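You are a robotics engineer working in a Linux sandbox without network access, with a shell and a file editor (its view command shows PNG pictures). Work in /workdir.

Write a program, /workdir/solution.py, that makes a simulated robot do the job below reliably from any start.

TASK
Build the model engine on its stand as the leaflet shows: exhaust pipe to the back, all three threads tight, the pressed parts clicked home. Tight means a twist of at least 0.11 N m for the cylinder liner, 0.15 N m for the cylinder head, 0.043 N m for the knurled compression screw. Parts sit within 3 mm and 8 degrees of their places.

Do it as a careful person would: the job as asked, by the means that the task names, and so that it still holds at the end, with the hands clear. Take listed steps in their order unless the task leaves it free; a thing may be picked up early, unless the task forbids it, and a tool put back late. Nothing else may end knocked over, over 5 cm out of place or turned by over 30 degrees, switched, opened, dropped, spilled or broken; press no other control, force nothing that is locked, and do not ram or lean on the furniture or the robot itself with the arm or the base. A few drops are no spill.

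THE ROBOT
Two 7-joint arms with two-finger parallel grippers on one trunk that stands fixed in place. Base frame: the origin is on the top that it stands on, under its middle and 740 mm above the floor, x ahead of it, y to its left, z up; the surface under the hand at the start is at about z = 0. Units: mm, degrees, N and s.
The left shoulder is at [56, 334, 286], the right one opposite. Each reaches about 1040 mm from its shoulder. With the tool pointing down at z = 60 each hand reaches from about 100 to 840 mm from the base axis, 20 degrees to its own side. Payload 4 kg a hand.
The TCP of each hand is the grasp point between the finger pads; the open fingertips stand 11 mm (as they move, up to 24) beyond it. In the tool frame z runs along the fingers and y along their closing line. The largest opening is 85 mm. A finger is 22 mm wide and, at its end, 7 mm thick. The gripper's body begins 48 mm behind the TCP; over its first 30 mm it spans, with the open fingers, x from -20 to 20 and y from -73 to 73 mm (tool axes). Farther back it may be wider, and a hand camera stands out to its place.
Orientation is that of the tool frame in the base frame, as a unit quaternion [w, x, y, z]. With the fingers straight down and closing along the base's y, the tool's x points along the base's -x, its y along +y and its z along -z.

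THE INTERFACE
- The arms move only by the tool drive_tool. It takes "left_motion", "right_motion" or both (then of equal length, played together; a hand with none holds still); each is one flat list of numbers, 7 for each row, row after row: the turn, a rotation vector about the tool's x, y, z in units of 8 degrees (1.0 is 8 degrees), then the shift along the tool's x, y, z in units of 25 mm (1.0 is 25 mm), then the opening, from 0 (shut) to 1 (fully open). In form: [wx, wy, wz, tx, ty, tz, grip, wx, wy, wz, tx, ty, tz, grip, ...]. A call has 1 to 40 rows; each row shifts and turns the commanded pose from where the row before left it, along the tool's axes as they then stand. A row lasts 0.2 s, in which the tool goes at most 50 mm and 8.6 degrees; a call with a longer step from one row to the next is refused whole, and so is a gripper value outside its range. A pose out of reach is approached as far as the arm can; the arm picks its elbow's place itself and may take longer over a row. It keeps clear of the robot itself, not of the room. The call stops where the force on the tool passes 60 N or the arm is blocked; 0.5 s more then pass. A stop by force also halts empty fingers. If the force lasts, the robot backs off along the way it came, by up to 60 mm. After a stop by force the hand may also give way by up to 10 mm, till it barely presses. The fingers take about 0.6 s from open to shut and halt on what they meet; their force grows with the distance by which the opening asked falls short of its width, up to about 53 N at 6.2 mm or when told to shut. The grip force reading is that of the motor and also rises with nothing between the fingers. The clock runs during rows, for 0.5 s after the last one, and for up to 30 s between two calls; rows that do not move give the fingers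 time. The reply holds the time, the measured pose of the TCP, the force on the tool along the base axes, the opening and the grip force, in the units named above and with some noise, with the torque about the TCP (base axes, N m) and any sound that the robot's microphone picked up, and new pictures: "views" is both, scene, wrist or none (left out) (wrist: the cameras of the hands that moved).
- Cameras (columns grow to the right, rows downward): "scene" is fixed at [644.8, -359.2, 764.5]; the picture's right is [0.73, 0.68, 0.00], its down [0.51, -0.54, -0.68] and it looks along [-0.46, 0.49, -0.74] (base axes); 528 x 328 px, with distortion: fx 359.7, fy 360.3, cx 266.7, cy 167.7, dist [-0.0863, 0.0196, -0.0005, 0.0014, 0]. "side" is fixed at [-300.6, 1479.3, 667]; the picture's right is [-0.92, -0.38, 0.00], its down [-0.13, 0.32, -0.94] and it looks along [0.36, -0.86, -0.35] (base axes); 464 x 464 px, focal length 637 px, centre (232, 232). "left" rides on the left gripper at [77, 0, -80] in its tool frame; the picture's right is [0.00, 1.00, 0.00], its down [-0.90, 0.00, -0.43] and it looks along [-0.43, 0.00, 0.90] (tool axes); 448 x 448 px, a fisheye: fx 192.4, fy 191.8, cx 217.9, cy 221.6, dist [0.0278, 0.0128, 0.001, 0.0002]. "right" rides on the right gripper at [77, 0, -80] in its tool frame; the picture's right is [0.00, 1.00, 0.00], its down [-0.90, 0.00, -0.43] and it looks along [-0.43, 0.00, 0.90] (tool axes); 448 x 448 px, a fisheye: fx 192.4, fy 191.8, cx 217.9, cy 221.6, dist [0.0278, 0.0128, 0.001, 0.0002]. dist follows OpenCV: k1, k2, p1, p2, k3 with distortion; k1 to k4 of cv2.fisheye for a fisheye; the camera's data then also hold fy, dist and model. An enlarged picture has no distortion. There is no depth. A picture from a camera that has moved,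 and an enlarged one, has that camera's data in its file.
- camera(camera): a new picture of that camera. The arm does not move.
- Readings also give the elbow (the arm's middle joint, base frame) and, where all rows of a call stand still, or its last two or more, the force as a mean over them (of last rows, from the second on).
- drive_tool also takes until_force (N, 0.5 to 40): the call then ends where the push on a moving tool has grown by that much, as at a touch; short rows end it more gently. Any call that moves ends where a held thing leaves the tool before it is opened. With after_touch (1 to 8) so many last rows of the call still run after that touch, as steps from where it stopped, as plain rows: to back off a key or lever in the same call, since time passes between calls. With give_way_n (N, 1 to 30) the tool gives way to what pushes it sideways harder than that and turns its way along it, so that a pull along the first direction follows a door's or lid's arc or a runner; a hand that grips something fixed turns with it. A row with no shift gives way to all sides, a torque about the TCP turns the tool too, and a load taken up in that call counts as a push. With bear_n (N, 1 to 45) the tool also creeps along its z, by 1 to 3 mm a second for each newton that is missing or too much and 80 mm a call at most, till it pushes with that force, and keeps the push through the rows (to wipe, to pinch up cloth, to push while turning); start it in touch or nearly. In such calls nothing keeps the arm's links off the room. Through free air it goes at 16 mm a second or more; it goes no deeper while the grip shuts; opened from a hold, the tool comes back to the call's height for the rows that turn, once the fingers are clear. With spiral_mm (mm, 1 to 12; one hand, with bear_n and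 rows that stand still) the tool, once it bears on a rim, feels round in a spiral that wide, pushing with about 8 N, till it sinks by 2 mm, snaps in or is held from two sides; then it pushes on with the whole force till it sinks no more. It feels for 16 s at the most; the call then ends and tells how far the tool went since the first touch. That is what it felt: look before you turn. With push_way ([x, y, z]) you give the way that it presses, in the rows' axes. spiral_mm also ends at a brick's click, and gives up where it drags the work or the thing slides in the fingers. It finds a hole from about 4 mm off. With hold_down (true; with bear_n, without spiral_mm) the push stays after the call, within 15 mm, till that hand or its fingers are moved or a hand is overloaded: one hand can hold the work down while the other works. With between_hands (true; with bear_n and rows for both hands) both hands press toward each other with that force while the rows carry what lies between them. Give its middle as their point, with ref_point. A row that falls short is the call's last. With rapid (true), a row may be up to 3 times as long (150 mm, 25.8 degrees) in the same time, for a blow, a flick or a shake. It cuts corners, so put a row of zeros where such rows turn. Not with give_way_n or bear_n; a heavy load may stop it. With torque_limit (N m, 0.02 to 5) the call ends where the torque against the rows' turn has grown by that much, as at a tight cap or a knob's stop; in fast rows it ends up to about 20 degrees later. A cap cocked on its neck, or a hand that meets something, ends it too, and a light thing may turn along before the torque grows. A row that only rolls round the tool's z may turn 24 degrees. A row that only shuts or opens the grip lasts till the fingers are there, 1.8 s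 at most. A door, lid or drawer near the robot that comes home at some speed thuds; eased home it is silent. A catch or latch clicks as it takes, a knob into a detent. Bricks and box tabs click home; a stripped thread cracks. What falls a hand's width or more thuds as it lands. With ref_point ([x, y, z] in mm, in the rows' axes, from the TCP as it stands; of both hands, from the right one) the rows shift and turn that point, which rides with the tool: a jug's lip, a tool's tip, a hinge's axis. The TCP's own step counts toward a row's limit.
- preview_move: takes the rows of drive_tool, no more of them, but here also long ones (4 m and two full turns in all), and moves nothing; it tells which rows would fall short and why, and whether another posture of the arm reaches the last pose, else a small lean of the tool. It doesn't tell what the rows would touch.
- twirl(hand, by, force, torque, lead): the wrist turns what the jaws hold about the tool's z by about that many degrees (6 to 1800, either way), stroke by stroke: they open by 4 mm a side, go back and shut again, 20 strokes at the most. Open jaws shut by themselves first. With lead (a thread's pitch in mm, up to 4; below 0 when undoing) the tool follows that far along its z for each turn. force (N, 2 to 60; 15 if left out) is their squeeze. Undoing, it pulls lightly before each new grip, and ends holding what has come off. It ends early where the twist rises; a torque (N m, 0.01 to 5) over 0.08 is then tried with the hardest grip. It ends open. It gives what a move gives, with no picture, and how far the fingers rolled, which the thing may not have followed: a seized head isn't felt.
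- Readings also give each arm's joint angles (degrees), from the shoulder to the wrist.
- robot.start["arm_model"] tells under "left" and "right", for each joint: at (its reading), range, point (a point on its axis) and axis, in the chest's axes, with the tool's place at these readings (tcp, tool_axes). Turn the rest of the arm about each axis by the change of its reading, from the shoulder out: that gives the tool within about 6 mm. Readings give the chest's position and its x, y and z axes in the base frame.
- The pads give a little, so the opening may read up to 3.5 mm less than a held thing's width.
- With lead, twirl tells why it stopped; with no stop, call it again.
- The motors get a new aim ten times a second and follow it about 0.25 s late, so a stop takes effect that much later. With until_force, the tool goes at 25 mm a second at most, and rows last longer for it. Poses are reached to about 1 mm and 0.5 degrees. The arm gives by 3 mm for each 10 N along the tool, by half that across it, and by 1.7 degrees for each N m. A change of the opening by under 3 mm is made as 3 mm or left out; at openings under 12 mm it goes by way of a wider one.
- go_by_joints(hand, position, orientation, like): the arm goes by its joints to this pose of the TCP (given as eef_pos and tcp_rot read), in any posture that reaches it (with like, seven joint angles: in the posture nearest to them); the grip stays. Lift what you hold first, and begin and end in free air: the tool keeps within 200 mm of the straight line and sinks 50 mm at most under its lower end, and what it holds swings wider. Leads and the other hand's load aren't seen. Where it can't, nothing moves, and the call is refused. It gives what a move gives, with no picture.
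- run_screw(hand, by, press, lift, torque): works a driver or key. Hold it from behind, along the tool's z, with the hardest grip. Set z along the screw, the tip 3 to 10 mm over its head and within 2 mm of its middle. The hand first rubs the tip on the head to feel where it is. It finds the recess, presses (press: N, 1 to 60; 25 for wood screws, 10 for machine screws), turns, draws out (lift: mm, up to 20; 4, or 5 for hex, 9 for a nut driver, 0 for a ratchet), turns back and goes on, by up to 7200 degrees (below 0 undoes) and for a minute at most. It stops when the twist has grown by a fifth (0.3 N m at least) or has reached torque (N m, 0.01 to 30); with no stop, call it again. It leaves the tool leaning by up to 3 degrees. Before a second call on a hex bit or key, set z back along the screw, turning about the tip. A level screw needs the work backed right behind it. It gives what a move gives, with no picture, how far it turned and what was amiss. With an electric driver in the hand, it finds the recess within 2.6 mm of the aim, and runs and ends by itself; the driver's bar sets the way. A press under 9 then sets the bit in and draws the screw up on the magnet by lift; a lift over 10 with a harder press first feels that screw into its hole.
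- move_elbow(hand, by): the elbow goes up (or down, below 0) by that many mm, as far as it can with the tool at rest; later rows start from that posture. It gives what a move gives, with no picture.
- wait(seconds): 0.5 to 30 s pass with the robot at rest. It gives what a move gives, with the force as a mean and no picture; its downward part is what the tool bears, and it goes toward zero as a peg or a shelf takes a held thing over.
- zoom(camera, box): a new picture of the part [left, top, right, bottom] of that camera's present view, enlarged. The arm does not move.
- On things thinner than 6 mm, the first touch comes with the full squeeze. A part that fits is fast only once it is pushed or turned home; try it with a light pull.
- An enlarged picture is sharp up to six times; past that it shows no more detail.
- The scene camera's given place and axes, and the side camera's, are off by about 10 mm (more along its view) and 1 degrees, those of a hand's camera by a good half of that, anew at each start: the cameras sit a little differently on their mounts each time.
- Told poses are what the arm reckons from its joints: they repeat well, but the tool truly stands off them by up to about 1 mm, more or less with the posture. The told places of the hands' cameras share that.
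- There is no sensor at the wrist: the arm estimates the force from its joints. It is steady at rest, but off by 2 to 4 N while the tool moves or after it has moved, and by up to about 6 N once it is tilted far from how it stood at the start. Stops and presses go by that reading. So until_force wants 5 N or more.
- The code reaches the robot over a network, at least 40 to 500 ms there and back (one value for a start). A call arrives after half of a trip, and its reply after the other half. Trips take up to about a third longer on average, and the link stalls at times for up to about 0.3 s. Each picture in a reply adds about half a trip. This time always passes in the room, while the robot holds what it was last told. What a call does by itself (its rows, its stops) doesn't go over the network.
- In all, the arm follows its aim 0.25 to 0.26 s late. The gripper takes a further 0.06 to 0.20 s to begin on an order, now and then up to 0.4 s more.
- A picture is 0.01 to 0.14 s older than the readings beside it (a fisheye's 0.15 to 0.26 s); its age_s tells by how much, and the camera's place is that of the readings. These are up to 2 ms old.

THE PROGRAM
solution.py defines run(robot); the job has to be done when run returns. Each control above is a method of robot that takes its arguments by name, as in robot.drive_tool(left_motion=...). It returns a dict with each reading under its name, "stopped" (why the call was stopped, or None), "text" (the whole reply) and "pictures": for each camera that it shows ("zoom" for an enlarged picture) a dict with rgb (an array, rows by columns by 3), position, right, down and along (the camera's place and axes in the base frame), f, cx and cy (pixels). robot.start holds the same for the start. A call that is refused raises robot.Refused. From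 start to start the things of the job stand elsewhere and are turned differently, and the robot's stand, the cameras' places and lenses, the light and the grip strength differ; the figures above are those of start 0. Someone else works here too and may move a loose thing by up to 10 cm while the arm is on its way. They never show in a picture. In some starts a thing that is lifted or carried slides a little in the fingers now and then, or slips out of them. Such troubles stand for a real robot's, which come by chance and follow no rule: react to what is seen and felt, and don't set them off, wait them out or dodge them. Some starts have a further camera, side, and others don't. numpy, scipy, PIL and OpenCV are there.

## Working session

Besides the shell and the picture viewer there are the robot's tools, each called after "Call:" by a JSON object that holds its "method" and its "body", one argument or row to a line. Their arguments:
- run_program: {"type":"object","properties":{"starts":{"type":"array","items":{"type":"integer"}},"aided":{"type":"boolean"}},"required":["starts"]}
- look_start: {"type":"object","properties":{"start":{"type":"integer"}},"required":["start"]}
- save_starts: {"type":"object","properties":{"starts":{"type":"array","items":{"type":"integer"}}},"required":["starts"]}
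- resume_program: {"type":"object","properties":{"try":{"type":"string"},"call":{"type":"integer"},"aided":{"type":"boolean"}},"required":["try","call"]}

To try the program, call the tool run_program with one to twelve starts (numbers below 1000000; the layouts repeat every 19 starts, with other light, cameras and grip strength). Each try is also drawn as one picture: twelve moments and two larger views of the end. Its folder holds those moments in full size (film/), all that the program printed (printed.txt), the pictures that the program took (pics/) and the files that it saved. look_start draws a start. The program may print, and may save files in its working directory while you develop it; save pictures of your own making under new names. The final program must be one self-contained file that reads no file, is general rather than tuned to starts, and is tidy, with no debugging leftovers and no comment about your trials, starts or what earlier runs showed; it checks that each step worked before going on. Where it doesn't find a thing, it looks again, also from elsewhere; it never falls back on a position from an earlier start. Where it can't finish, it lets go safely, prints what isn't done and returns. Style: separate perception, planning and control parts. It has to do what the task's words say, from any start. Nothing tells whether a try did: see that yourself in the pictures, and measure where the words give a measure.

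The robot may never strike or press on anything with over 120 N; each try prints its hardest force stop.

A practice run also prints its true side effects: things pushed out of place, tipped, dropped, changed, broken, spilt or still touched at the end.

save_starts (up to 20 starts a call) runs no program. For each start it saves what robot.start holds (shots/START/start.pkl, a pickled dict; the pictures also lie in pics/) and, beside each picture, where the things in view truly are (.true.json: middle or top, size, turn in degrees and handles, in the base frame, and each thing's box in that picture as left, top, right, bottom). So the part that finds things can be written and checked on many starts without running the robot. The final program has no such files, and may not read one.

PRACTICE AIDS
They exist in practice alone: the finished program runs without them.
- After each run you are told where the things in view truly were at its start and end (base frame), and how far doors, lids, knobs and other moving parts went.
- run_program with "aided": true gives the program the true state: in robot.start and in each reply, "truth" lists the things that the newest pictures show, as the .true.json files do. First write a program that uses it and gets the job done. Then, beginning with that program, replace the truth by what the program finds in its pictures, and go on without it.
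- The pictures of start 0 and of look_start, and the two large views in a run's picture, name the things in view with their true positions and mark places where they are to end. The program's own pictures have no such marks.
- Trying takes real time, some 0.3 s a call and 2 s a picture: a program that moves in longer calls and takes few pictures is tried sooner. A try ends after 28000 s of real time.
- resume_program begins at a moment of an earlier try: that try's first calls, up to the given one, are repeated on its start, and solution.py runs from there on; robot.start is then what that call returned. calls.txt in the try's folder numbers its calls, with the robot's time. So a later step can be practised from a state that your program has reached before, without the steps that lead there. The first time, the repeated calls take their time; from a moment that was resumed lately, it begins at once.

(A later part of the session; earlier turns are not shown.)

```bash
cd /workdir; cat runs/027_start104/printed.txt | cut -c1-200
```

```text
[26] map [314.    4.    7.5] [274.  -2.  15.] True [('iner', 8), ('ring', 16), ('cket', 4), ('ston', 6), ('head', 13), ('crew', 7), ('turi', 7), ('lter', 6), ('tank', 7), (' cap', 7)]
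[38] calibrated right 6 [275.69   6.09  15.  ] 0.1 0.62 [ 3.96 -4.13 -1.36]
[53] calibrated left 6 [275.65   3.69  15.  ] 0.15 0.65 [-2.42 -0.23  7.76]
[53] map [316.   10.    7.5] [275.65   3.69  15.  ] True [('iner', 0), ('ring', 10), ('cket', 2), ('ston', 0), ('head', 6), ('crew', 3), ('turi', 2), ('lter', 3), ('tank', 1), (' cap', 1)]
CP liner 53
[61] measured cylinder liner left 3 [175.94 -14.95  24.14] tilt 76.9 fit 0.57 true [176.0, -14.0, 23.0] t76 y161.0
[66] hover left lean -45 [-0.19  0.27  0.04] fit 0.70
[74] in hand [-0.32  0.14 -0.09] [-0.02 -0.06  0.02] fit 0.74 [175.48 -13.92 104.01] true [175.0, -13.0, 103.0] t76 y161.0
[74] set down at [ 361.  -185.    40.9] 0.29
   > 79 go_by_joints stopped (left hand): the held thing left the tool; the commanded pose is now the measured one
Looking again: the cylinder liner slipped out of the fingers.
[89] measured cylinder liner right 3 [ 367.9  -167.49   37.29] tilt 84.6 fit 0.18 true [334.0, -145.0, 31.0] t98 y-114.0
[99] measured cylinder liner right 3 [ 335.19 -144.68   31.7 ] tilt 96.2 fit 0.47 true [334.0, -145.0, 31.0] t98 y-114.0
[103] hover right lean -45 [-0.29  1.43  0.02] fit 0.66
[110] in hand [ 0.57 -0.46  0.02] [ 0.69  2.11 -0.74] fit 0.62 [ 336.22 -142.85  112.17] true [334.0, -145.0, 111.0] t98 y-112.0
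[110] set down at [ 361.  -185.    40.9] 0.0
   REFUSED 113 go_by_joints it found no way there; nothing moved
[118] in hand [0.14 0.12 0.12] [ 0.07 -0.06 -0.07] fit 0.68 [ 361.43 -184.15  121.29] true [360.0, -185.0, 121.0] t1 y144.0
[122] set down [ 0.27 -0.53  0.29]
[130] measured cylinder liner right 3 [ 361.05 -185.2    40.9 ] tilt 0.0 fit 0.55 true [360.0, -186.0, 41.0] t0 y143.0
[133] hover right lean 0.0 [ 0.2  -0.07  0.04] fit 0.58
[139] in hand [-0.11 -0.14 -0.29] [-0.33  0.58  0.  ] fit 0.64 [ 360.82 -185.01  121.85] true [360.0, -186.0, 122.0] t0 y144.0
[141] in hand [ 0.34 -0.19 -0.03] [-0.05  0.19 -0.  ] fit 0.59 [275.68  15.29 198.28] true [275.0, 14.0, 198.0] t1 y144.0
[142] follow stand [0.68 1.53 0.  ] fit 0.42
[148] touch [ 0.02 -0.02  3.28]
[149] bear [ 0.02 -0.02  3.28] rest 3.0
[154] follow cylinder liner [-0.5   1.06  0.02] fit 0.53
[160] twirl 930.0 False [276.31  16.25 132.67]
[161] twirl 143.0 True [275.61  16.45 131.97]
[162] twirl 0.0 True [275.71  16.75 131.77]
[169] review right 3 [275.45   5.67  15.  ] 0.16 0.58
[169] inspect cylinder liner [0.42 0.08 0.37] tilt 0.2 yaw -0.1 fit 0.55 true [275.0, 15.0, 103.0] t0 y144.0
The cylinder liner is in place.
CP ring 169
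[175] measured exhaust ring right 3 [255.71 281.56  21.  ] tilt 0.0 fit 0.54 true [265.0, 287.0, 21.0] t0 y-55.0
[178] hover right lean 0.0 [ 0.18 -0.16  0.03] fit 0.59
[185] in hand [-0.15 -0.03 -0.23] [ 0.22 -0.32 -0.  ] fit 0.54 [256.13 281.88 101.24] true [266.0, 288.0, 101.0] t0 y-55.0
[187] in hand [-0.28 -0.04 -0.21] [-0.01 -0.3  -0.  ] fit 0.56 [275.49  16.63 205.59] true [287.0, 16.0, 206.0] t1 y-89.0
[188] follow cylinder liner [0.6  0.17 0.01] fit 0.46
[194] touch [-0.   -0.11 29.38]
[195] bear [-0.    0.19 23.98] rest 0.0
[196] spiral [ 0.1   0.69 -2.02] 
[204] review right 3 [275.75   6.21  15.  ] 0.14 0.52
[204] inspect exhaust ring [0.22 0.18 0.3 ] tilt 0.9 yaw -1.3 fit 0.54 true [287.0, 16.0, 93.0] t0 y-89.0
[204] inspect exhaust ring [0.22 0.17 0.3 ] tilt 0.9 yaw -1.3 fit 0.54 true [287.0, 16.0, 93.0] t0 y-89.0
The exhaust ring is in place.
CP jacket 204
[213] measured finned jacket left 3 [419.24 181.02  26.9 ] tilt 0.5 fit 0.85 true [418.0, 182.0, 26.0] t0 y-147.0
[216] hover left lean 0.0 [0.17 0.27 0.03] fit 0.91
[222] in hand [ 0.1   0.17 -0.28] [ 0.27 -0.04  0.  ] fit 0.79 [419.26 181.63 107.29] true [418.0, 182.0, 106.0] t0 y-147.0
[224] in hand [ 0.11  0.04 -0.17] [0.11 0.04 0.  ] fit 0.86 [276.72  15.82 209.53] true [276.0, 17.0, 208.0] t0 y94.0
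[225] follow cylinder liner [-0.51 -2.81 -0.01] fit 0.71
[231] touch [ 0.38 -0.43  0.73]
[232] bear [ 0.38 -0.53  0.73] rest 0.0
[240] review left 3 [275.27   3.43  15.  ] 0.13 0.57
[240] inspect finned jacket [0.11 0.4  0.09] tilt 0.7 yaw 60.0 fit 0.78 true [275.0, 15.0, 110.0] t0 y93.0
[240] inspect exhaust ring [ 0.57  0.86 -0.89] tilt 0.8 yaw 1.5 fit 0.54 true [287.0, 16.0, 93.0] t0 y-89.0
The finned jacket is in place.
CP piston 240
[247] measured contra piston left 3 [371.1  279.51  22.54] tilt 0.0 fit 0.85 true [370.0, 280.0, 23.0] t0 y-90.0
[251] hover left lean 0.0 [-0.12 -0.01  0.04] fit 0.95
[259] in hand [-0.12  0.18 -0.24] [ 0.05 -0.25 -0.  ] fit 0.86 [370.59 279.57 102.41] true [369.0, 280.0, 103.0] t0 y-90.0
[259] set down at [391.   235.    22.55] 0.09
[262] in hand [-0.15 -0.04 -0.19] [-0.1  -0.18 -0.  ] fit 0.86 [390.49 234.4  102.58] true [390.0, 235.0, 103.0] t0 y151.0
[265] set down [0.37 0.04 0.13]
[273] measured contra piston left 3 [392.12 235.3   22.56] tilt 0.0 fit 0.74 true [391.0, 236.0, 23.0] t0 y152.0
[277] hover left lean 0.0 [-0.31  0.14  0.04] fit 0.92
[282] in hand [-0.02  0.24 -0.12] [ 0.06 -0.16  0.  ] fit 0.89 [391.31 235.07 103.16] true [390.0, 235.0, 102.0] t0 y152.0
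[284] in hand [ 0.03  0.15 -0.03] [-0.03 -0.03  0.  ] fit 0.90 [275.22  12.69 206.11] true [275.0, 14.0, 205.0] t1 y2.0
[285] follow cylinder liner [ 0.2   0.15 -0.  ] fit 0.78
[291] touch [ 0.33 -0.2   1.86]
[292] bear [ 0.43 -0.3   1.66] rest 1.5
[297] follow contra piston [ 0.22 -0.39  0.03] fit 0.94
[303] press touch [ 0.2  0.1 -0.2]
[304] press 15 [ 0.2 -0.1 -0.6] False
   > 305 drive_tool heard: snap
[305] press 22 [-0.1  0.2 -1.7] True
[312] review left 3 [274.95   3.5   15.  ] 0.13 0.58
[312] inspect contra piston [0.59 0.37 0.24] tilt 0.5 yaw -149.9 fit 0.73 true [275.0, 15.0, 129.0] t0 y1.0
[312] inspect exhaust ring [ 0.63  0.86 -0.67] tilt 1.0 yaw -1.5 fit 0.57 true [287.0, 16.0, 93.0] t0 y-89.0
The contra piston is in place.
CP head 312
[318] measured cylinder head left 3 [ 261.36 -351.55   11.41] tilt 0.0 fit 0.59 true [262.0, -350.0, 12.0] t0 y45.0
[321] hover left lean 0.0 [-0.59  0.47  0.05] fit 0.75
[329] in hand [ 2.2   0.37 -1.47] [ 0.12 -1.26 -0.01] fit 0.76 [ 260.65 -352.4    92.93] true [262.0, -351.0, 91.0] t0 y44.0
   > 330 go_by_joints heard: thud | stopped (left hand): the held thing left the tool; the commanded pose is now the measured one
Looking again: the cylinder head slipped out of the fingers.
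[336] measured cylinder head left 3 [ 306.24 -235.57   27.88] tilt 0.9 fit 0.67 true [305.0, -234.0, 27.0] t0 y60.0
[340] hover left lean 0.0 [-0.92  0.66  0.03] fit 0.81
[348] in hand [0.62 0.09 0.12] [ 0.26  0.31 -0.  ] fit 0.78 [ 304.82 -233.94  107.64] true [305.0, -233.0, 106.0] t0 y60.0
[350] in hand [-0.04 -0.02 -0.14] [-0.18 -0.24  0.  ] fit 0.72 [275.13  13.71 209.45] true [275.0, 15.0, 209.0] t0 y180.0
[351] follow cylinder liner [0.68 0.15 0.01] fit 0.69
[357] touch [-0.31 -0.34  3.55]
[358] bear [-0.21 -0.34  3.55] rest 3.0
[363] follow cylinder head [ 0.02 -0.07  0.05] fit 0.75
[369] twirl 910.0 False [275.38  14.91 147.81]
[370] twirl 154.0 True [276.08  13.71 147.21]
[371] twirl 2.0 True [275.98  13.81 147.11]
[378] review left 3 [275.23   3.47  15.  ] 0.11 0.6
[378] inspect cylinder head [0.29 0.32 0.16] tilt 0.1 yaw 120.5 fit 0.65 true [275.0, 15.0, 133.0] t0 y167.0
[378] inspect exhaust ring [ 0.8   0.4  -0.14] tilt 0.3 yaw 1.6 fit 0.56 true [287.0, 16.0, 93.0] t0 y-88.0
The cylinder head is in place.
CP screw 378
[387] measured compression screw right 3 [ 376.36 -269.68   28.9 ] tilt 0.0 fit 0.59 true [375.0, -270.0, 29.0] t0 y-90.0
[391] hover right lean 0.0 [-0.57 -0.04  0.  ] fit 0.60
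[399] in hand [ 0.06 -0.08 -0.01] [-0.28 -0.07  0.  ] fit 0.53 [ 374.87 -269.93  108.62] true [375.0, -270.0, 109.0] t1 y-90.0
[401] in hand [ 2.23  0.09 -2.16] [-0.3   2.53 -0.02] fit 0.66 [276.29  16.78 231.6 ] true [275.0, 14.0, 229.0] t1 y-92.0
[403] in hand [ 0.04 -0.01  0.06] [-0.2  -0.07  0.01] fit 0.56 [274.8   14.22 228.75] true [274.0, 11.0, 226.0] t3 y-91.0
[404] follow cylinder head [0.83 2.32 0.07] fit 0.69
[410] touch [ 0.11 -0.48 10.15]
[411] bear [ 0.31 -0.08 10.15] rest 3.0
   > 412 drive_tool the right tool went since the first touch: [-0.5, 1.1, -5.1] | stopped in row 4 (right hand): it sank and bears again, or is held from two sides; the commanded pose is now the meas
[412] spiral [-0.09  1.22  5.25] stopped in row 4 (right hand): it sank and bears again, or is held from two sides; the commanded pose is now the measured one
   > 413 drive_tool stopped in row 21 (right hand): the torque grew by the amount asked; the commanded pose is now the measured one
[418] follow cylinder head [ 0.02 -0.21  0.04] fit 0.71
[424] bar -0.57 [275.59  15.76 153.22] 0.68 true [275.0, 15.0, 153.0] t0 y160.0
[429] bar 1.79 [276.34  15.98 152.92] 0.69 true [275.0, 15.0, 152.0] t0 y-19.0
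[429] stroke 180.0 179.77 False [-0.3   0.74 -0.28] -57.1
   > 436 drive_tool stopped in row 25 (right hand): the torque grew by the amount asked; the commanded pose is now the measured one
[438] bar -1.34 [276.02  16.79 152.8 ] 0.56 true [275.0, 15.0, 152.0] t0 y-154.0
[438] stroke 180.0 135.8 True [-0.77  0.27 -0.35] -17.1
   > 445 drive_tool stopped in row 4 (right hand): the torque grew by the amount asked; the commanded pose is now the measured one
[447] bar 1.38 [276.48  16.71 152.91] 0.57 true [275.0, 15.0, 152.0] t0 y-169.0
[447] stroke 22.0 14.96 True [-0.39  0.58 -0.6 ] -31.7
[456] bar 0.83 [276.74  16.49 153.26] 0.52 true [275.0, 15.0, 152.0] t0 y169.0
[456] stroke 22.0 21.92 False [-0.1  -0.51  0.26] -50.3
[462] bar 1.16 [276.64  16.44 152.43] 0.51 true [275.0, 15.0, 151.0] t0 y-10.0
[462] stroke 180.0 179.89 False [-0.75  0.5  -1.  ] -49.4
[470] bar -0.07 [276.66  16.57 151.83] 0.54 true [275.0, 15.0, 151.0] t0 y171.0
[470] stroke 180.0 179.88 False [ 0.01 -0.58 -1.13] -48.5
[477] bar 1.35 [277.64  16.08 152.31] 0.56 true [275.0, 15.0, 150.0] t0 y-8.0
[477] stroke 180.0 179.65 False [ 0.12 -0.34 -0.7 ] -49.0
   > 480 drive_tool stopped in row 21 (right hand): the torque grew by the amount asked; the commanded pose is now the measured one
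[482] bar 29.6 [276.94  17.44 152.27] 0.73 true [275.0, 15.0, 150.0] t0 y-94.0
[482] stroke 180.0 118.05 True [-0.29  0.06 -1.64] 6.8
[487] bar 25.38 [276.39  17.16 151.83] 0.62 true [275.0, 15.0, 150.0] t0 y-94.0
[487] stroke 22.0 21.71 False [-0.32  0.45 -1.33] 12.8
[494] review right 3 [276.21   5.69  15.  ] 0.04 0.58
[494] inspect compression screw [0.23 0.08 0.7 ] tilt 0.5 yaw -93.9 fit 0.59 true [275.0, 15.0, 150.0] t0 y-94.0
[494] inspect exhaust ring [0.11 0.44 0.19] tilt 0.4 yaw -1.0 fit 0.60 true [288.0, 15.0, 93.0] t0 y-89.0
The compression screw is in place.
CP venturi 494
[504] measured venturi left 3 [425.08 106.52  23.47] tilt 90.6 fit 0.80 true [424.0, 106.0, 23.0] t90 y-170.0
[509] hover left lean 45 [-0.09  0.43 -0.03] fit 0.76
[515] in hand [0.11 0.12 0.03] [0.26 0.03 0.26] fit 0.77 [425.18 106.87 103.18] true [424.0, 106.0, 103.0] t90 y-171.0
[515] set down at [391.   160.    27.95] 0.32
[520] in hand [-0.04 -0.18  0.03] [-0.06  0.11 -0.06] fit 0.85 [391.22 159.44 108.04] true [390.0, 161.0, 105.0] t1 y-144.0
[523] set down [-0.1   0.45  3.08]
[533] measured venturi left 3 [389.88 161.89  27.96] tilt 0.0 fit 0.76 true [389.0, 162.0, 28.0] t0 y-143.0
[536] hover left lean 0.0 [ 0.24 -0.22  0.02] fit 0.87
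[542] in hand [-0.28  0.1  -0.14] [0.15 0.07 0.  ] fit 0.73 [390.39 161.48 108.57] true [389.0, 162.0, 109.0] t0 y-143.0
   > 544 go_by_joints heard: thud | stopped (left hand): the held thing left the tool; the commanded pose is now the measured one
Looking again: the venturi slipped out of the fingers.
[550] measured venturi left 3 [359.61 125.18  27.95] tilt 0.0 fit 0.68 true [358.0, 126.0, 28.0] t0 y163.0
[554] hover left lean 0.0 [0.01 0.03 0.02] fit 0.85
[562] in hand [-0.24  0.2  -0.15] [0.13 0.07 0.  ] fit 0.73 [359.09 125.39 108.18] true [358.0, 126.0, 108.0] t0 y163.0
[565] in hand [-0.08  0.04 -0.07] [0.06 0.07 0.  ] fit 0.85 [276.18  63.64 157.54] true [276.0, 65.0, 157.0] t1 y43.0
[566] follow stand [-0.39 -2.7   0.  ] fit 0.69
[570] touch [ 0.06 -0.56  6.59]
[571] bear [ 0.16 -0.46  6.49] rest 1.6
   > 572 drive_tool the left tool went since the first touch: [-0.2, 0.3, -8.0] | heard: snap | stopped in row 4 (left hand): it sank and bears again, or is held from two sides; the commanded pose is 
[572] spiral [-0.24  0.04 -1.51] stopped in row 4 (left hand): it sank and bears again, or is held from two sides; the commanded pose is now the measured one
[577] follow venturi [-0.    0.1   0.01] fit 0.72
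[581] press touch [ 0.  -0.1 -1.1]
[582] press 15 [ 0.1 -0.2 -1.2] True
[589] review left 3 [275.55   3.29  15.  ] 0.02 0.61
[589] inspect venturi [0.59 0.12 0.17] tilt 0.4 yaw 59.7 fit 0.77 true [275.0, 63.0, 80.0] t0 y49.0
[589] inspect exhaust ring [ 0.29  0.72 -0.11] tilt 0.8 yaw -1.2 fit 0.66 true [288.0, 15.0, 93.0] t0 y-89.0
The venturi is in place.
CP filter 589
[595] measured air filter left 3 [420.88   6.74  27.02] tilt 0.0 fit 0.76 true [420.0, 8.0, 27.0] t0 y91.0
[598] hover left lean 0.0 [ 0.28 -0.48  0.04] fit 0.85
[605] in hand [-0.59  0.01 -0.2 ] [ 0.15 -0.21  0.  ] fit 0.64 [422.19   6.57 107.48] true [421.0, 7.0, 107.0] t1 y90.0
[610] in hand [-0.14 -0.01  0.07] [ 0.15 -0.16  0.  ] fit 0.65 [275.4   61.23 173.98] true [275.0, 62.0, 174.0] t0 y120.0
[611] follow venturi [0.44 0.45 0.01] fit 0.73
[617] touch [0.21 0.17 1.38]
[618] bear [0.31 0.07 1.28] rest 1.0
[623] follow air filter [-0.34 -0.12  0.01] fit 0.87
[629] press touch [ 0.2 -0.7  0.3]
[630] press 15 [ 1.  -1.4 -0.2] False
   > 631 drive_tool heard: snap
[631] press 22 [ 1.  -1.4 -1.1] True
[638] review left 3 [275.28   3.38  15.  ] 0.03 0.57
[638] inspect air filter [ 0.67  0.25 -0.45] tilt 0.4 yaw -149.6 fit 0.73 true [275.0, 63.0, 99.0] t0 y121.0
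[638] inspect exhaust ring [ 0.35  0.79 -0.49] tilt 0.9 yaw -1.4 fit 0.65 true [288.0, 15.0, 93.0] t0 y-89.0
The air filter is in place.
CP tank 638
[647] measured fuel tank right 3 [ 432.59 -111.56   46.22] tilt 0.7 fit 0.38 true [431.0, -112.0, 45.0] t0 y164.0
[657] measured fuel tank right 3 [ 432.44 -111.85   45.77] tilt 0.3 fit 0.52 true [431.0, -112.0, 45.0] t0 y164.0
[660] hover right lean 0.0 [0.02 0.87 0.02] fit 0.70
[666] in hand [-0.12 -0.24 -0.06] [-0.17  0.14  0.  ] fit 0.68 [ 432.75 -111.37  125.44] true [431.0, -113.0, 124.0] t0 y164.0
[669] in hand [ 0.14 -0.14  0.11] [ 0.    0.08 -0.  ] fit 0.67 [275.57 -60.31 141.47] true [274.0, -62.0, 140.0] t0 y-166.0
[670] follow stand [1.36 1.97 0.  ] fit 0.69
[675] touch [-0.01  0.61  0.62]
[676] bear [0.09 0.71 0.62] rest 0.0
[685] review right 3 [275.46   6.06  15.  ] 0.07 0.51
[685] inspect fuel tank [ 0.86 -1.86  1.06] tilt 1.0 yaw 30.4 fit 0.53 true [275.0, -61.0, 57.0] t0 y-166.0
[685] inspect exhaust ring [ 0.87 -0.42 -0.16] tilt 0.4 yaw -0.2 fit 0.50 true [288.0, 15.0, 93.0] t0 y-89.0
The fuel tank is in place.
CP cap 685
[692] measured tank cap right 3 [ 289.06 -143.64   36.25] tilt 74.3 fit 0.13 true [260.0, -138.0, 22.0] t0 y90.0
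[703] measured tank cap right 3 [ 260.97 -137.67   22.17] tilt 0.0 fit 0.66 true [260.0, -138.0, 22.0] t0 y90.0
[706] hover right lean 0.0 [0.09 0.47 0.04] fit 0.86
[711] in hand [ 0.25 -0.34  0.09] [-0.1   0.06 -0.  ] fit 0.86 [ 260.42 -137.05  101.77] true [260.0, -138.0, 101.0] t0 y90.0
[713] in hand [ 0.25 -0.18  0.13] [-0.    0.09 -0.  ] fit 0.90 [275.98 -57.45 164.64] true [275.0, -59.0, 164.0] t0 y45.0
[714] follow fuel tank [ 0.27 -1.34  0.03] fit 0.66
[720] touch [0.47 0.4  1.49]
[721] bear [0.97 0.5  1.19] rest 2.0
[726] follow tank cap [0.98 0.47 0.02] fit 0.81
[730] press touch [0.7 0.9 0.5]
   > 731 drive_tool heard: snap
[731] press 15 [ 1.   0.7 -1. ] True
[738] review right 3 [277.43   6.01  15.  ] -0.28 0.47
[738] inspect tank cap [-0.17 -0.85  1.75] tilt 1.1 yaw -45.2 fit 0.62 true [276.0, -60.0, 85.0] t0 y45.0
[738] inspect exhaust ring [-1.67 -0.06 -0.04] tilt 1.0 yaw -0.6 fit 0.54 true [288.0, 15.0, 93.0] t0 y-89.0
The tank cap is in place.
ALL DONE
```

View /workdir/runs/027_start104/film.png

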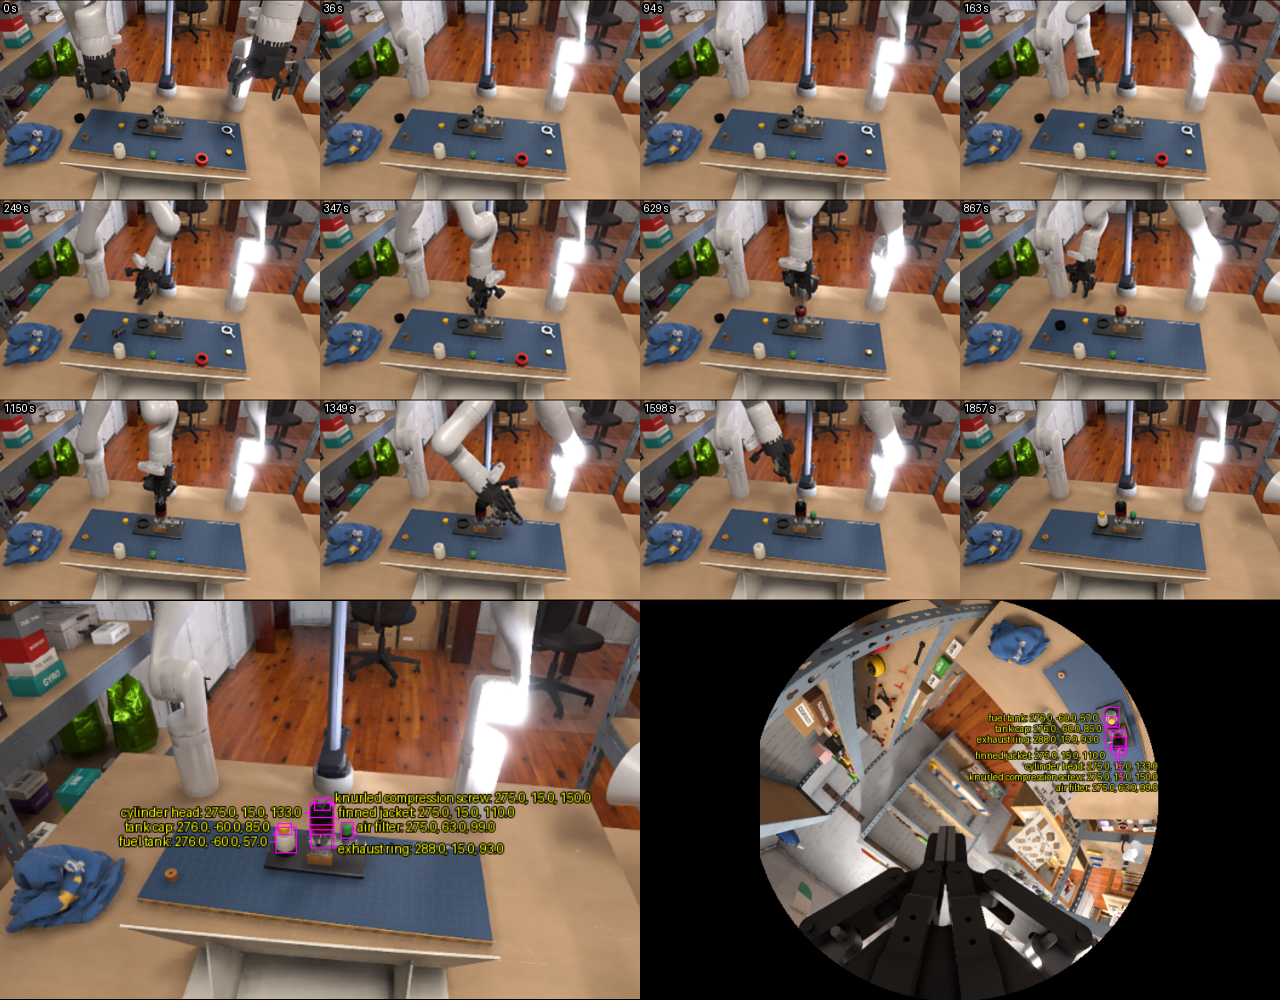

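```bash
cd /workdir; ls -la --time-style=full-iso runs/027_start100 | head -30; ls runs/027_start100/pics | wc -l; ls -l --time-style=full-iso runs/027_start100/pics | awk '{print $7,$9}' | sed -n '1~40p'; df -h /workdir | tail -1; du -sh runs; head -5 runs/027_start100/calls.txt
```

```text
total 81012
drwxr-xr-x  4 agent agent     4096 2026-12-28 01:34:13.106191072 +0000 .
drwxr-xr-x 54 agent agent     4096 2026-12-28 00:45:56.234068886 +0000 ..
-rw-r--r--  1 agent agent    16692 1970-01-01 00:00:00.000000000 +0000 calls.txt
-rw-r--r--  1 agent agent  3009728 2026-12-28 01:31:30.826184227 +0000 cp_cap.pkl
-rw-r--r--  1 agent agent  3008655 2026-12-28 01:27:48.062174831 +0000 cp_filter.pkl
-rw-r--r--  1 agent agent  3006517 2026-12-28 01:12:59.922137371 +0000 cp_head.pkl
-rw-r--r--  1 agent agent  3005297 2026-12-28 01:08:00.850124756 +0000 cp_jacket.pkl
-rw-r--r--  1 agent agent  3004099 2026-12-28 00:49:04.598076831 +0000 cp_liner.pkl
-rw-r--r--  1 agent agent  3005930 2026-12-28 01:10:45.302131693 +0000 cp_piston.pkl
-rw-r--r--  1 agent agent  3004716 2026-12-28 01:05:14.814117753 +0000 cp_ring.pkl
-rw-r--r--  1 agent agent  3007136 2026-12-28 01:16:58.918147451 +0000 cp_screw.pkl
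-rw-r--r--  1 agent agent  3009224 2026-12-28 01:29:55.110180190 +0000 cp_tank.pkl
-rw-r--r--  1 agent agent  3008093 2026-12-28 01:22:27.490161310 +0000 cp_venturi.pkl
drwxr-xr-x  2 agent agent     4096 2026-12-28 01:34:13.042191069 +0000 film
-rw-r--r--  1 agent agent  1616961 1970-01-01 00:00:00.000000000 +0000 film.png
-rw-r--r--  1 agent agent 51065067 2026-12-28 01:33:35.466189484 +0000 log.pkl
drwxr-xr-x  2 agent agent    16384 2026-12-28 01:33:17.679093563 +0000 pics
-rw-r--r--  1 agent agent    15210 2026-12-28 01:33:25.482189063 +0000 printed.txt
-rw-r--r--  1 agent agent   111360 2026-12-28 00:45:56.237586817 +0000 solution.py
374
 
00:00:00.000000000 051_zoom.png
00:00:00.000000000 147_zoom.png
00:00:00.000000000 247_zoom.png
00:00:00.000000000 331_zoom.png
00:00:00.000000000 408_zoom.png
00:00:00.000000000 495_zoom.png
00:00:00.000000000 591_zoom.png
00:00:00.000000000 683_zoom.png
00:00:00.000000000 767_zoom.png
/dev/vda        252G  2.8G   79G   4% /
1.4G	runs
1 1.6 s drive_tool
2 4.8 s go_by_joints
3 8.0 s go_by_joints
4 10.7 s drive_tool
5 13.7 s go_by_joints
```

```bash
cd /workdir; cat runs/027_start100/printed.txt | cut -c1-170 | grep -v "inspect exh\|in place\|hover\|follow"
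```

```text
[27] map [264.    6.    7.5] [226.   4.  15.] True [('iner', 1), ('ring', 11), ('cket', 1), ('ston', 3), ('head', 5), ('crew', 6), ('turi', 4), ('lter', 4), ('tank', 4), 
[39] calibrated right 6 [225.4    4.99  15.  ] -0.09 0.62 [2.19 1.31 2.55]
[54] calibrated left 6 [224.31   4.74  15.  ] 0.19 0.58 [2.73 3.46 1.41]
[54] map [266.   10.    7.5] [224.31   4.74  15.  ] True [('iner', 3), ('ring', 11), ('cket', 1), ('ston', 0), ('head', 4), ('crew', 1), ('turi', 4), ('lter', 2), ('tank'
CP liner 54
[67] measured cylinder liner right 3 [173.37 209.13  32.17] tilt 97.8 fit 0.66 true [173.0, 209.0, 31.0] t98 y52.0
[78] in hand [ 0.48 -0.1   0.26] [-0.01 -0.21 -0.09] fit 0.70 [173.25 208.33 111.54] true [173.0, 209.0, 111.0] t98 y53.0
[78] set down at [339.95 130.65  33.4 ] 90.0
[81] in hand [ 0.06 -0.03  0.05] [0.   0.14 0.05] fit 0.66 [340.83 130.88 114.15] true [340.0, 131.0, 113.0] t91 y71.0
[84] set down [-0.37 -0.23  1.35]
[95] measured cylinder liner left 3 [334.85 127.73  31.26] tilt 97.7 fit 0.57 true [335.0, 128.0, 31.0] t98 y95.0
[109] in hand [-1.03  0.06  1.22] [ 0.11 -0.52  0.13] fit 0.66 [336.67 128.32 111.49] true [336.0, 128.0, 111.0] t98 y96.0
[109] set down at [339.95 130.65  40.9 ] 0.33
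   > 112 go_by_joints heard: thud | stopped (right hand): the held thing left the tool; the commanded pose is now the measured one
Looking again: the cylinder liner slipped out of the fingers.
[119] measured cylinder liner right 3 [132.09 113.75  11.47] tilt 77.7 fit 0.09 true [0.0, 114.0, 16.0] t98 y-51.0
[136] measured cylinder liner right 3 [  0.54 113.76  17.15] tilt 100.5 fit 0.37 true [0.0, 114.0, 16.0] t98 y-51.0
[145] in hand [0.6  0.7  0.34] [-0.   -3.12  0.1 ] fit 0.57 [  1.94 114.56  97.81] true [0.0, 114.0, 97.0] t98 y-48.0
[145] set down at [339.95 130.65  33.4 ] 90.0
[148] in hand [ 0.13 -0.28  0.08] [0.02 0.2  0.07] fit 0.50 [341.2  130.69 114.24] true [340.0, 131.0, 113.0] t91 y-114.0
[153] set down [0.77 0.32 0.72]
[164] measured cylinder liner left 3 [337.02 134.03  31.82] tilt 98.1 fit 0.54 true [337.0, 134.0, 31.0] t98 y-167.0
[177] in hand [-0.13  0.06  0.11] [ 0.28 -0.06  0.34] fit 0.60 [337.48 134.72 111.74] true [337.0, 135.0, 112.0] t98 y-166.0
[177] set down at [339.95 130.65  40.9 ] 0.5
[182] in hand [-0.03 -0.04  0.05] [-0.05 -0.28 -0.06] fit 0.71 [340.55 131.21 120.92] true [340.0, 131.0, 120.0] t0 y-65.0
[186] set down [ 0.12 -0.32  1.14]
[197] measured cylinder liner left 3 [339.13 130.16  41.7 ] tilt 0.1 fit 0.52 true [340.0, 130.0, 41.0] t0 y-65.0
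[208] in hand [-0.17  0.12 -0.02] [ 0.17  0.54 -0.  ] fit 0.61 [339.58 130.24 121.63] true [340.0, 131.0, 121.0] t0 y-65.0
[210] in hand [-0.04  0.04  0.05] [ 0.07  0.23 -0.  ] fit 0.64 [224.13  15.12 197.88] true [225.0, 16.0, 197.0] t1 y-65.0
[217] touch [0.33 0.41 2.98]
[218] bear [0.33 0.41 2.98] rest 3.0
[229] twirl 920.0 False [224.52  14.7  131.6 ]
[230] twirl 143.0 True [224.42  14.9  131.5 ]
[231] twirl 16.0 True [224.52  15.   131.5 ]
[238] review left 3 [224.8    4.24  15.  ] 0.16 0.49
[238] inspect cylinder liner [-0.04  0.32 -1.1 ] tilt 0.1 yaw -179.9 fit 0.48 true [225.0, 15.0, 103.0] t0 y-64.0
CP ring 238
[247] measured exhaust ring right 3 [205.64 280.37  20.99] tilt 0.0 fit 0.52 true [215.0, 287.0, 21.0] t0 y-55.0
[259] in hand [-1.23  0.58  1.59] [-0.01 -0.29 -0.  ] fit 0.56 [204.98 278.61  99.38] true [215.0, 287.0, 101.0] t1 y-55.0
[261] in hand [ 1.73 -0.81 -1.99] [0.16 0.86 0.  ] fit 0.49 [227.57  15.12 206.98] true [239.0, 15.0, 206.0] t1 y-89.0
[263] in hand [-0.02  0.08  0.05] [ 0.16 -0.03 -0.  ] fit 0.49 [226.05  14.07 204.76] true [237.0, 14.0, 204.0] t1 y-88.0
[270] touch [0.36 0.12 2.06]
[271] bear [0.66 0.32 0.86] rest 0.0
[279] review right 3 [224.76   4.87  15.  ] 0.01 0.52
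CP jacket 279
[285] measured finned jacket right 3 [357.42 -60.04  25.92] tilt 0.0 fit 0.66 true [357.0, -60.0, 26.0] t0 y-33.0
[294] in hand [ 0.61  0.04 -0.14] [ 0.08 -0.39 -0.  ] fit 0.84 [357.79 -60.01 106.42] true [357.0, -61.0, 106.0] t0 y-32.0
[296] in hand [ 0.48  0.08 -0.01] [-0.03  0.13  0.  ] fit 0.82 [226.02  15.75 211.18] true [225.0, 16.0, 211.0] t1 y103.0
[300] touch [ 0.38 -0.05 -0.22]
[301] bear [ 0.48 -0.05 -0.32] rest 0.0
[309] review right 3 [224.83   5.17  15.  ] 0.14 0.57
[309] inspect finned jacket [ 1.26 -0.12  0.85] tilt 0.7 yaw -44.8 fit 0.68 true [225.0, 15.0, 110.0] t0 y103.0
CP piston 309
[315] measured contra piston right 3 [320.71 280.07  22.57] tilt 0.0 fit 0.64 true [320.0, 280.0, 23.0] t0 y-90.0
[324] in hand [0.18 0.02 0.13] [ 0.07 -0.12  0.  ] fit 0.88 [320.74 279.86 101.98] true [320.0, 279.0, 101.0] t0 y-90.0
[326] in hand [-0.1  0.1  0. ] [0.11 0.01 0.  ] fit 0.84 [225.36  15.22 206.73] true [225.0, 15.0, 206.0] t0 y-150.0
[333] touch [0.16 0.5  1.28]
[334] bear [-0.04  0.7   1.18] rest 1.5
[344] press touch [0.  0.2 0.2]
   > 345 drive_tool heard: snap
[345] press 15 [ 0.2  0.1 -1.1] True
[352] review right 3 [225.35   5.31  15.  ] -0.1 0.56
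[352] inspect contra piston [ 0.18 -0.23  0.53] tilt 1.0 yaw 119.8 fit 0.57 true [225.0, 15.0, 129.0] t0 y-150.0
CP head 352
[361] measured cylinder head left 3 [ 230.94 -147.65   26.4 ] tilt 0.0 fit 0.66 true [231.0, -148.0, 27.0] t0 y-134.0
[372] in hand [-0.99  0.11 -0.38] [0.13 0.87 0.  ] fit 0.79 [ 230.22 -148.77  105.99] true [231.0, -148.0, 106.0] t0 y-134.0
[374] in hand [-0.12  0.1  -0.16] [ 0.13 -0.29 -0.  ] fit 0.75 [225.1   15.82 211.03] true [226.0, 16.0, 211.0] t1 y136.0
[381] touch [-0.56 -0.13  2.63]
[382] bear [-0.46 -0.13  2.63] rest 3.0
[391] twirl 1000.0 False [224.22  14.55 149.97]
[392] twirl 85.0 True [224.52  14.85 149.77]
[393] twirl 2.0 True [224.72  14.65 149.57]
[400] review left 3 [224.85   4.37  15.  ] 0.02 0.45
[400] inspect cylinder head [-0.29  0.28 -1.05] tilt 0.6 yaw 89.9 fit 0.60 true [225.0, 15.0, 133.0] t0 y115.0
CP screw 400
[410] measured compression screw right 3 [ 325.58 -269.49   28.9 ] tilt 0.0 fit 0.54 true [325.0, -270.0, 29.0] t0 y-90.0
[420] in hand [ 1.55  0.24 -2.06] [ 0.27  0.7  -0.  ] fit 0.63 [ 326.44 -271.26  110.93] true [325.0, -270.0, 109.0] t1 y-90.0
[422] in hand [-3.55 -0.16  3.87] [ 0.04 -3.23 -0.01] fit 0.55 [222.6   13.08 224.79] true [224.0, 14.0, 227.0] t1 y15.0
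[424] in hand [ 2.05 -0.75 -2.23] [0.26 2.5  0.02] fit 0.59 [226.64  16.27 231.44] true [226.0, 16.0, 231.0] t3 y16.0
[426] in hand [ 2.75  0.16 -3.69] [-0.07 -0.35 -0.  ] fit 0.55 [227.68  15.86 232.94] true [226.0, 14.0, 229.0] t2 y17.0
[428] in hand [-6.19 -0.05  7.99] [ 0.28 -3.13 -0.02] fit 0.55 [220.38  11.34 221.44] true [223.0, 13.0, 225.0] t2 y18.0
[430] in hand [-0.06  0.06 -0.04] [0.05 0.04 0.  ] fit 0.52 [225.34  14.79 229.57] true [228.0, 16.0, 234.0] t4 y18.0
[437] touch [-0.35  0.02  3.78]
[438] bear [-0.15  0.42  3.78] rest 3.0
[448] bar 3.88 [225.79  15.11 153.16] 0.72 true [225.0, 15.0, 153.0] t0 y-101.0
[453] bar 0.61 [225.94  14.97 153.26] 0.57 true [225.0, 15.0, 153.0] t0 y156.0
[453] stroke 103.1 103.12 False [-0.59  0.19  0.59] -80.7
[462] bar 2.05 [226.16  15.04 153.09] 0.68 true [225.0, 15.0, 152.0] t0 y-16.0
[462] stroke 173.6 173.95 False [-1.4   0.19  0.36] -74.0
[471] bar -1.0 [226.99  14.75 153.66] 0.66 true [225.0, 15.0, 152.0] t0 y165.0
[471] stroke 179.6 179.43 False [-0.68 -0.34  1.09] -72.0
[477] bar 1.72 [226.99  15.03 153.23] 0.68 true [225.0, 15.0, 151.0] t0 y-14.0
[477] stroke 179.2 178.96 False [-0.2   0.33  1.02] -70.6
[483] bar -0.46 [228.12  14.79 154.24] 0.61 true [225.0, 15.0, 151.0] t0 y167.0
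[483] stroke 180.0 179.89 False [-0.31  0.26  1.41] -71.0
[489] bar 0.21 [227.78  14.75 153.1 ] 0.63 true [225.0, 16.0, 150.0] t0 y-13.0
[489] stroke 180.0 180.0 False [ 0.41 -0.26  0.62] -69.7
   > 493 drive_tool stopped in row 19 (right hand): the torque grew by the amount asked; the commanded pose is now the measured one
[495] bar 19.19 [227.15  17.57 153.  ] 0.57 true [225.0, 16.0, 150.0] t0 y-100.0
[495] stroke 180.0 106.77 True [0.09 0.23 0.79] -4.4
[500] bar 20.76 [227.31  17.74 153.22] 0.55 true [225.0, 16.0, 150.0] t0 y-101.0
[500] stroke 22.0 21.84 False [0.08 0.14 0.84] -7.1
[507] review right 3 [225.07   6.01  15.  ] -0.1 0.51
[507] inspect compression screw [ 0.61 -0.31  0.53] tilt 0.1 yaw 80.1 fit 0.51 true [225.0, 16.0, 150.0] t0 y-101.0
CP venturi 507
[513] measured venturi right 3 [384.76  -7.99  22.98] tilt 90.4 fit 0.76 true [384.0, -8.0, 23.0] t90 y-94.0
[524] in hand [0.14 0.13 0.16] [0.   0.23 0.09] fit 0.77 [384.23  -7.57 102.75] true [384.0, -8.0, 103.0] t90 y-93.0
[524] set down at [341.26 -19.34  22.9 ] 90.0
[527] in hand [ 0.17 -0.03  0.17] [-0.    0.27 -0.07] fit 0.77 [341.61 -19.48 103.59] true [341.0, -20.0, 104.0] t89 y152.0
[531] set down [0.45 0.44 0.08]
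[539] measured venturi right 3 [341.28 -18.97  23.36] tilt 89.8 fit 0.81 true [340.0, -19.0, 23.0] t90 y150.0
[552] in hand [-2.42 -0.09  5.31] [ 0.3   4.13 -0.27] fit 0.77 [338.5  -19.22  97.44] true [340.0, -18.0, 103.0] t90 y153.0
[552] set down at [341.26 -19.34  27.95] 0.72
   REFUSED 554 go_by_joints it found no way there; nothing moved
[557] in hand [-0.2   0.02 -0.1 ] [ 0.06  0.   -0.07] fit 0.84 [341.1  -21.01 107.54] true [344.0, -17.0, 109.0] t4 y43.0
[561] set down [ 0.53  0.56 -0.76]
[570] measured venturi left 3 [342.97 -14.64  27.96] tilt 0.0 fit 0.70 true [344.0, -15.0, 28.0] t0 y43.0
[580] in hand [0.08 0.03 0.07] [0.07 0.04 0.  ] fit 0.75 [342.98 -15.28 108.  ] true [344.0, -15.0, 108.0] t0 y43.0
[585] in hand [ 0.55  0.16 -0.71] [ 0.06 -0.71 -0.  ] fit 0.78 [225.21  63.15 157.9 ] true [225.0, 64.0, 157.0] t0 y13.0
[589] touch [ 0.36 -0.36  2.06]
[590] bear [ 0.36 -0.36  1.96] rest 1.6
[599] press touch [ 0.2 -0.2 -1.1]
[600] press 15 [ 0.3 -0.5 -1.4] False
[601] press 22 [ 0.5 -0.6 -1.5] False
   > 602 drive_tool heard: snap
[602] press 30 [ 0.3 -0.6 -2.6] True
[610] review left 3 [224.44   4.89  15.  ] 0.07 0.48
[610] inspect venturi [ 0.73  0.45 -1.03] tilt 0.2 yaw 150.1 fit 0.65 true [225.0, 63.0, 80.0] t0 y13.0
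CP filter 610
[616] measured air filter left 3 [375.78 232.69  27.  ] tilt 0.0 fit 0.61 true [376.0, 233.0, 27.0] t0 y-79.0
[626] in hand [-1.75  0.19  1.53] [-0.21 -0.19  0.  ] fit 0.62 [376.56 234.1  105.2 ] true [376.0, 233.0, 107.0] t0 y-78.0
[628] in hand [-0.02  0.1   0.05] [ 0.    0.07 -0.  ] fit 0.64 [224.16  62.72 174.  ] true [225.0, 61.0, 176.0] t0 y-48.0
[634] touch [0.38 0.11 2.7 ]
[635] bear [0.28 0.11 2.4 ] rest 1.0
[646] press touch [ 0.5 -0.2 -1.1]
[647] press 15 [ 0.9 -0.8 -1.6] False
[648] press 22 [ 0.9 -0.8 -1.6] False
[649] press 30 [ 1.2 -1.4 -2. ] False
   > 650 drive_tool heard: snap
[650] press 38 [ 1.3 -1.4 -2.4] True
[657] review left 3 [224.67   4.43  15.  ] 0.25 0.46
[657] inspect air filter [ 0.67  0.58 -1.19] tilt 0.2 yaw 30.0 fit 0.57 true [225.0, 63.0, 99.0] t0 y-93.0
CP tank 657
[666] measured fuel tank right 3 [ 364.05 -149.4    45.31] tilt 0.3 fit 0.55 true [363.0, -150.0, 45.0] t0 y-177.0
[675] in hand [-0.37  0.08 -0.07] [-0.11  0.03  0.  ] fit 0.61 [ 363.48 -149.08  124.98] true [363.0, -149.0, 124.0] t0 y-177.0
[678] in hand [ 0.31 -0.15  0.14] [ 0.1   0.16 -0.  ] fit 0.63 [225.57 -60.13 141.71] true [225.0, -60.0, 141.0] t0 y-27.0
[685] touch [ 0.85 -0.05  0.56]
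[686] bear [ 0.85 -0.05  0.56] rest 0.0
[695] review right 3 [225.62   5.28  15.  ] 0.37 0.52
[695] inspect fuel tank [ 0.49 -0.63  1.58] tilt 0.6 yaw 150.4 fit 0.59 true [226.0, -60.0, 57.0] t0 y-26.0
CP cap 695
[704] measured tank cap left 3 [ 204.07 -297.28   22.17] tilt 0.0 fit 0.62 true [205.0, -297.0, 22.0] t0 y-109.0
[715] in hand [-0.05 -0.03  0.07] [0.06 0.12 0.  ] fit 0.90 [ 204.08 -296.78  101.97] true [205.0, -296.0, 102.0] t0 y-109.0
[717] in hand [-0.27  0.08 -0.05] [0.13 0.17 0.  ] fit 0.83 [225.64 -59.22 162.37] true [226.0, -59.0, 162.0] t0 y-123.0
[724] touch [-0.24  0.55  1.12]
[725] bear [-0.14  0.05  1.02] rest 2.0
[736] press touch [ 0.2  0.2 -2.2]
   > 737 drive_tool heard: snap
[737] press 15 [ 0.  -0.5 -4. ] True
[744] review left 3 [224.68   4.66  15.  ] 0.1 0.48
[744] inspect tank cap [ 1.05 -1.17  0.  ] tilt 0.3 yaw -15.0 fit 0.58 true [226.0, -60.0, 85.0] t0 y-124.0
ALL DONE
```

```bash
cd /workdir/dev; cat hist.py off.py loadlog.py; python3 hist.py ../runs/027_start100 100 113 | cut -c1-230;  python3 hist.py ../runs/027_start104 72 80 | cut -c1-230
```

```text
import sys; sys.path.insert(0,'/workdir/dev')
from loadlog import *
np.set_printoptions(precision=1,suppress=True,linewidth=200)
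L=load(sys.argv[1]); a,b=int(sys.argv[2]),int(sys.argv[3]); name=sys.argv[4] if len(sys.argv)>4 else None
for i,(n,k,e,tag) in enumerate(L['log'],1):
    if not a<=i<=b: continue
    h=k.get('hand') or k.get('camera') or ('left' if 'left_motion' in k else 'right')
    if h+'_eef_pos' in e:
        o={x:y for x,y in k.items() if 'motion' not in x and x not in('hand','position','orientation','like')}
        print(i,n[:5],h[0],'t%.0f'%e['clock'],np.array(e[h+'_eef_pos']),'F',np.array(e[h+'_force']),'Tz %.3f'%e[h+'_wrist_torque'][2],'w',e[h+'_width'],len(k.get(h+'_motion',[]))//7 or '',o or '',(e['stopped'] or '')[:70])
    else: print(i,n,[(t['centre'],t['tilt'],t['yaw']) for t in e.get('truth',[]) if name and name in t['name']])
import sys,types,pickle,glob; sys.path.insert(0,'/workdir/dev')
import numpy as np
from loadlog import load,zooms
from mont import mont
from devlib import draw
def open_solution(modname=None):
    g=sys._getframe(1).f_globals
    exec(compile(open('/workdir/solution.py').read(),'/workdir/solution.py','exec'),g)
    class R: start={}; Refused=Exception
    g['REC']=g['Recorder'](R())
class End(BaseException): pass
class Fake:
    class Refused(Exception): pass
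    def __init__(s,L,stop=None): s.start=L['start']; s.log=L['log'][:stop]; s.i=0
    def __getattr__(s,name):
        def g(**k):
            if s.i>=len(s.log): raise End()
            n,kk,e,tag=s.log[s.i]; s.i+=1
            if n!=name: print('DIVERGED at',s.i,n,name); raise End()
            if 'refused' in e: raise s.Refused(e['refused'])
            return e
        return g
def replay(run,stop=None,quiet=True,src=None):
    """runs the try's own program on its recorded replies; returns the frames at the end"""
    import io,contextlib,os,traceback
    g=sys._getframe(1).f_globals; L=load(run)
    exec(compile(src or open('/workdir/solution.py').read(),'/workdir/solution.py','exec'),g)
    g['REC']=R=g['Recorder'](Fake(L,stop)); R.light=True; g['TRUE'].update(g['truth'](L['start']) if L['start'].get('truth') else {}); g['checkpoint']=lambda *a:None
    try:
        with contextlib.redirect_stdout(io.StringIO() if quiet else sys.stdout): g['main'](R)
    except BaseException as e:
        tb=e.__traceback__; fr={}
        while tb: fr[tb.tb_frame.f_code.co_name]=tb.tb_frame.f_locals; tb=tb.tb_next
        print(repr(e),list(fr)); return fr
import pickle, cv2, numpy as np, glob
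def load(run):
    d=sorted(glob.glob(f'/workdir/runs/{run}' if run.endswith('/') else f'/workdir/runs/{run}*'))[0] if not run.startswith('/') else run
    L=pickle.load(open(d+'/log.pkl','rb'))
    last=L['start']
    for name,k,e,tag in L['log']:
        if 'left_eef_pos' in e: last=e
        else: e['state']=last
        for c,p in e['pictures'].items():
            p['rgb']=cv2.imdecode(p['rgb'],cv2.IMREAD_COLOR)
    return L
def zooms(L,pref=''):
    return [(tag,k['camera'],e['pictures']['zoom'],e['state']) for name,k,e,tag in L['log'] if name=='zoom' and tag.startswith(pref)]
def proj(p,P):
    d=np.asarray(P,float)-p['position']; z=d@p['along']
    return np.stack([p['cx']+p['f']*(d@p['right'])/z,p['cy']+p['f']*(d@p['down'])/z],-1),z
100 go_by r t280 [321.5 132.9 127. ] F [ 2.4  0.9 -1.2] Tz -0.370 w 39.2   
101 zoom []
102 drive r t285 [322.6 132.4  49.7] F [-1.   1.7  1.4] Tz -0.260 w 39.2 16 {'until_force': 11} 
103 drive r t286 [321.8 133.7  47.5] F [0.  2.5 1.1] Tz -0.380 w 39.2 1  
104 drive r t286 [321.7 133.7  47.6] F [-0.3  2.2  0.8] Tz -0.390 w 39.2 1  
105 drive r t287 [321.9 133.8  46.3] F [-0.2  2.3  0.7] Tz -0.470 w 39.2 1  
106 drive r t288 [321.7 133.9  47.4] F [-0.7  2.3  0.6] Tz -0.410 w 39.2 1  
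107 drive r t290 [321.6 133.4  47.2] F [-0.6  2.1  1.5] Tz -0.350 w 24.8 1  
108 drive r t292 [321.6 133.2 127.3] F [-0.3  0.5  1.3] Tz -0.250 w 24.8 7  
109 zoom []
110 go_by r t294 [321.8 132.7 200.2] F [ 0.  -1.2 -1. ] Tz 0.000 w 24.8   
111 go_by r t297 [ 98.2  81.6 364.7] F [ 0.2  2.7 -1.2] Tz 0.130 w 24.8   
112 go_by r t300 [132.3  99.1 296.9] F [1.2 2.5 0.1] Tz 0.140 w 18.9   stopped (right hand): the held thing left the tool; the commanded pose
113 go_by r t302 [124.1 131.3 134.9] F [1.4 1.6 0.7] Tz -0.040 w 18.9   
72 drive l t189 [181.2 -21.5  41.4] F [-0.2 -0.8  0.6] Tz 0.000 w 24.8 1  
73 drive l t191 [180.5 -20.5 121.2] F [-0.7 -0.3 -1.7] Tz -0.130 w 24.8 7  
74 zoom []
75 go_by l t193 [180.6 -20.7 200.1] F [ 0.2 -0.4 -1.3] Tz -0.070 w 24.8   
76 go_by l t195 [265.9 -28.1 364.5] F [-0.2 -1.7 -1.6] Tz -0.260 w 24.8   
77 go_by l t198 [366.5 -66.4 278.2] F [-1.  -0.5  0.2] Tz -0.060 w 24.8   
78 go_by l t200 [ 347.1 -179.6  199.3] F [-0.3  0.5 -1. ] Tz -0.190 w 24.8   
79 go_by l t202 [ 346.4 -180.3  132.8] F [-0.6  0.7  0.8] Tz -0.070 w 18.2   stopped (left hand): the held thing left the tool; the commanded pose 
80 go_by l t204 [521.8 -36.3 333.2] F [-0.9 -0.4  0.1] Tz -0.210 w 18.2   
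```

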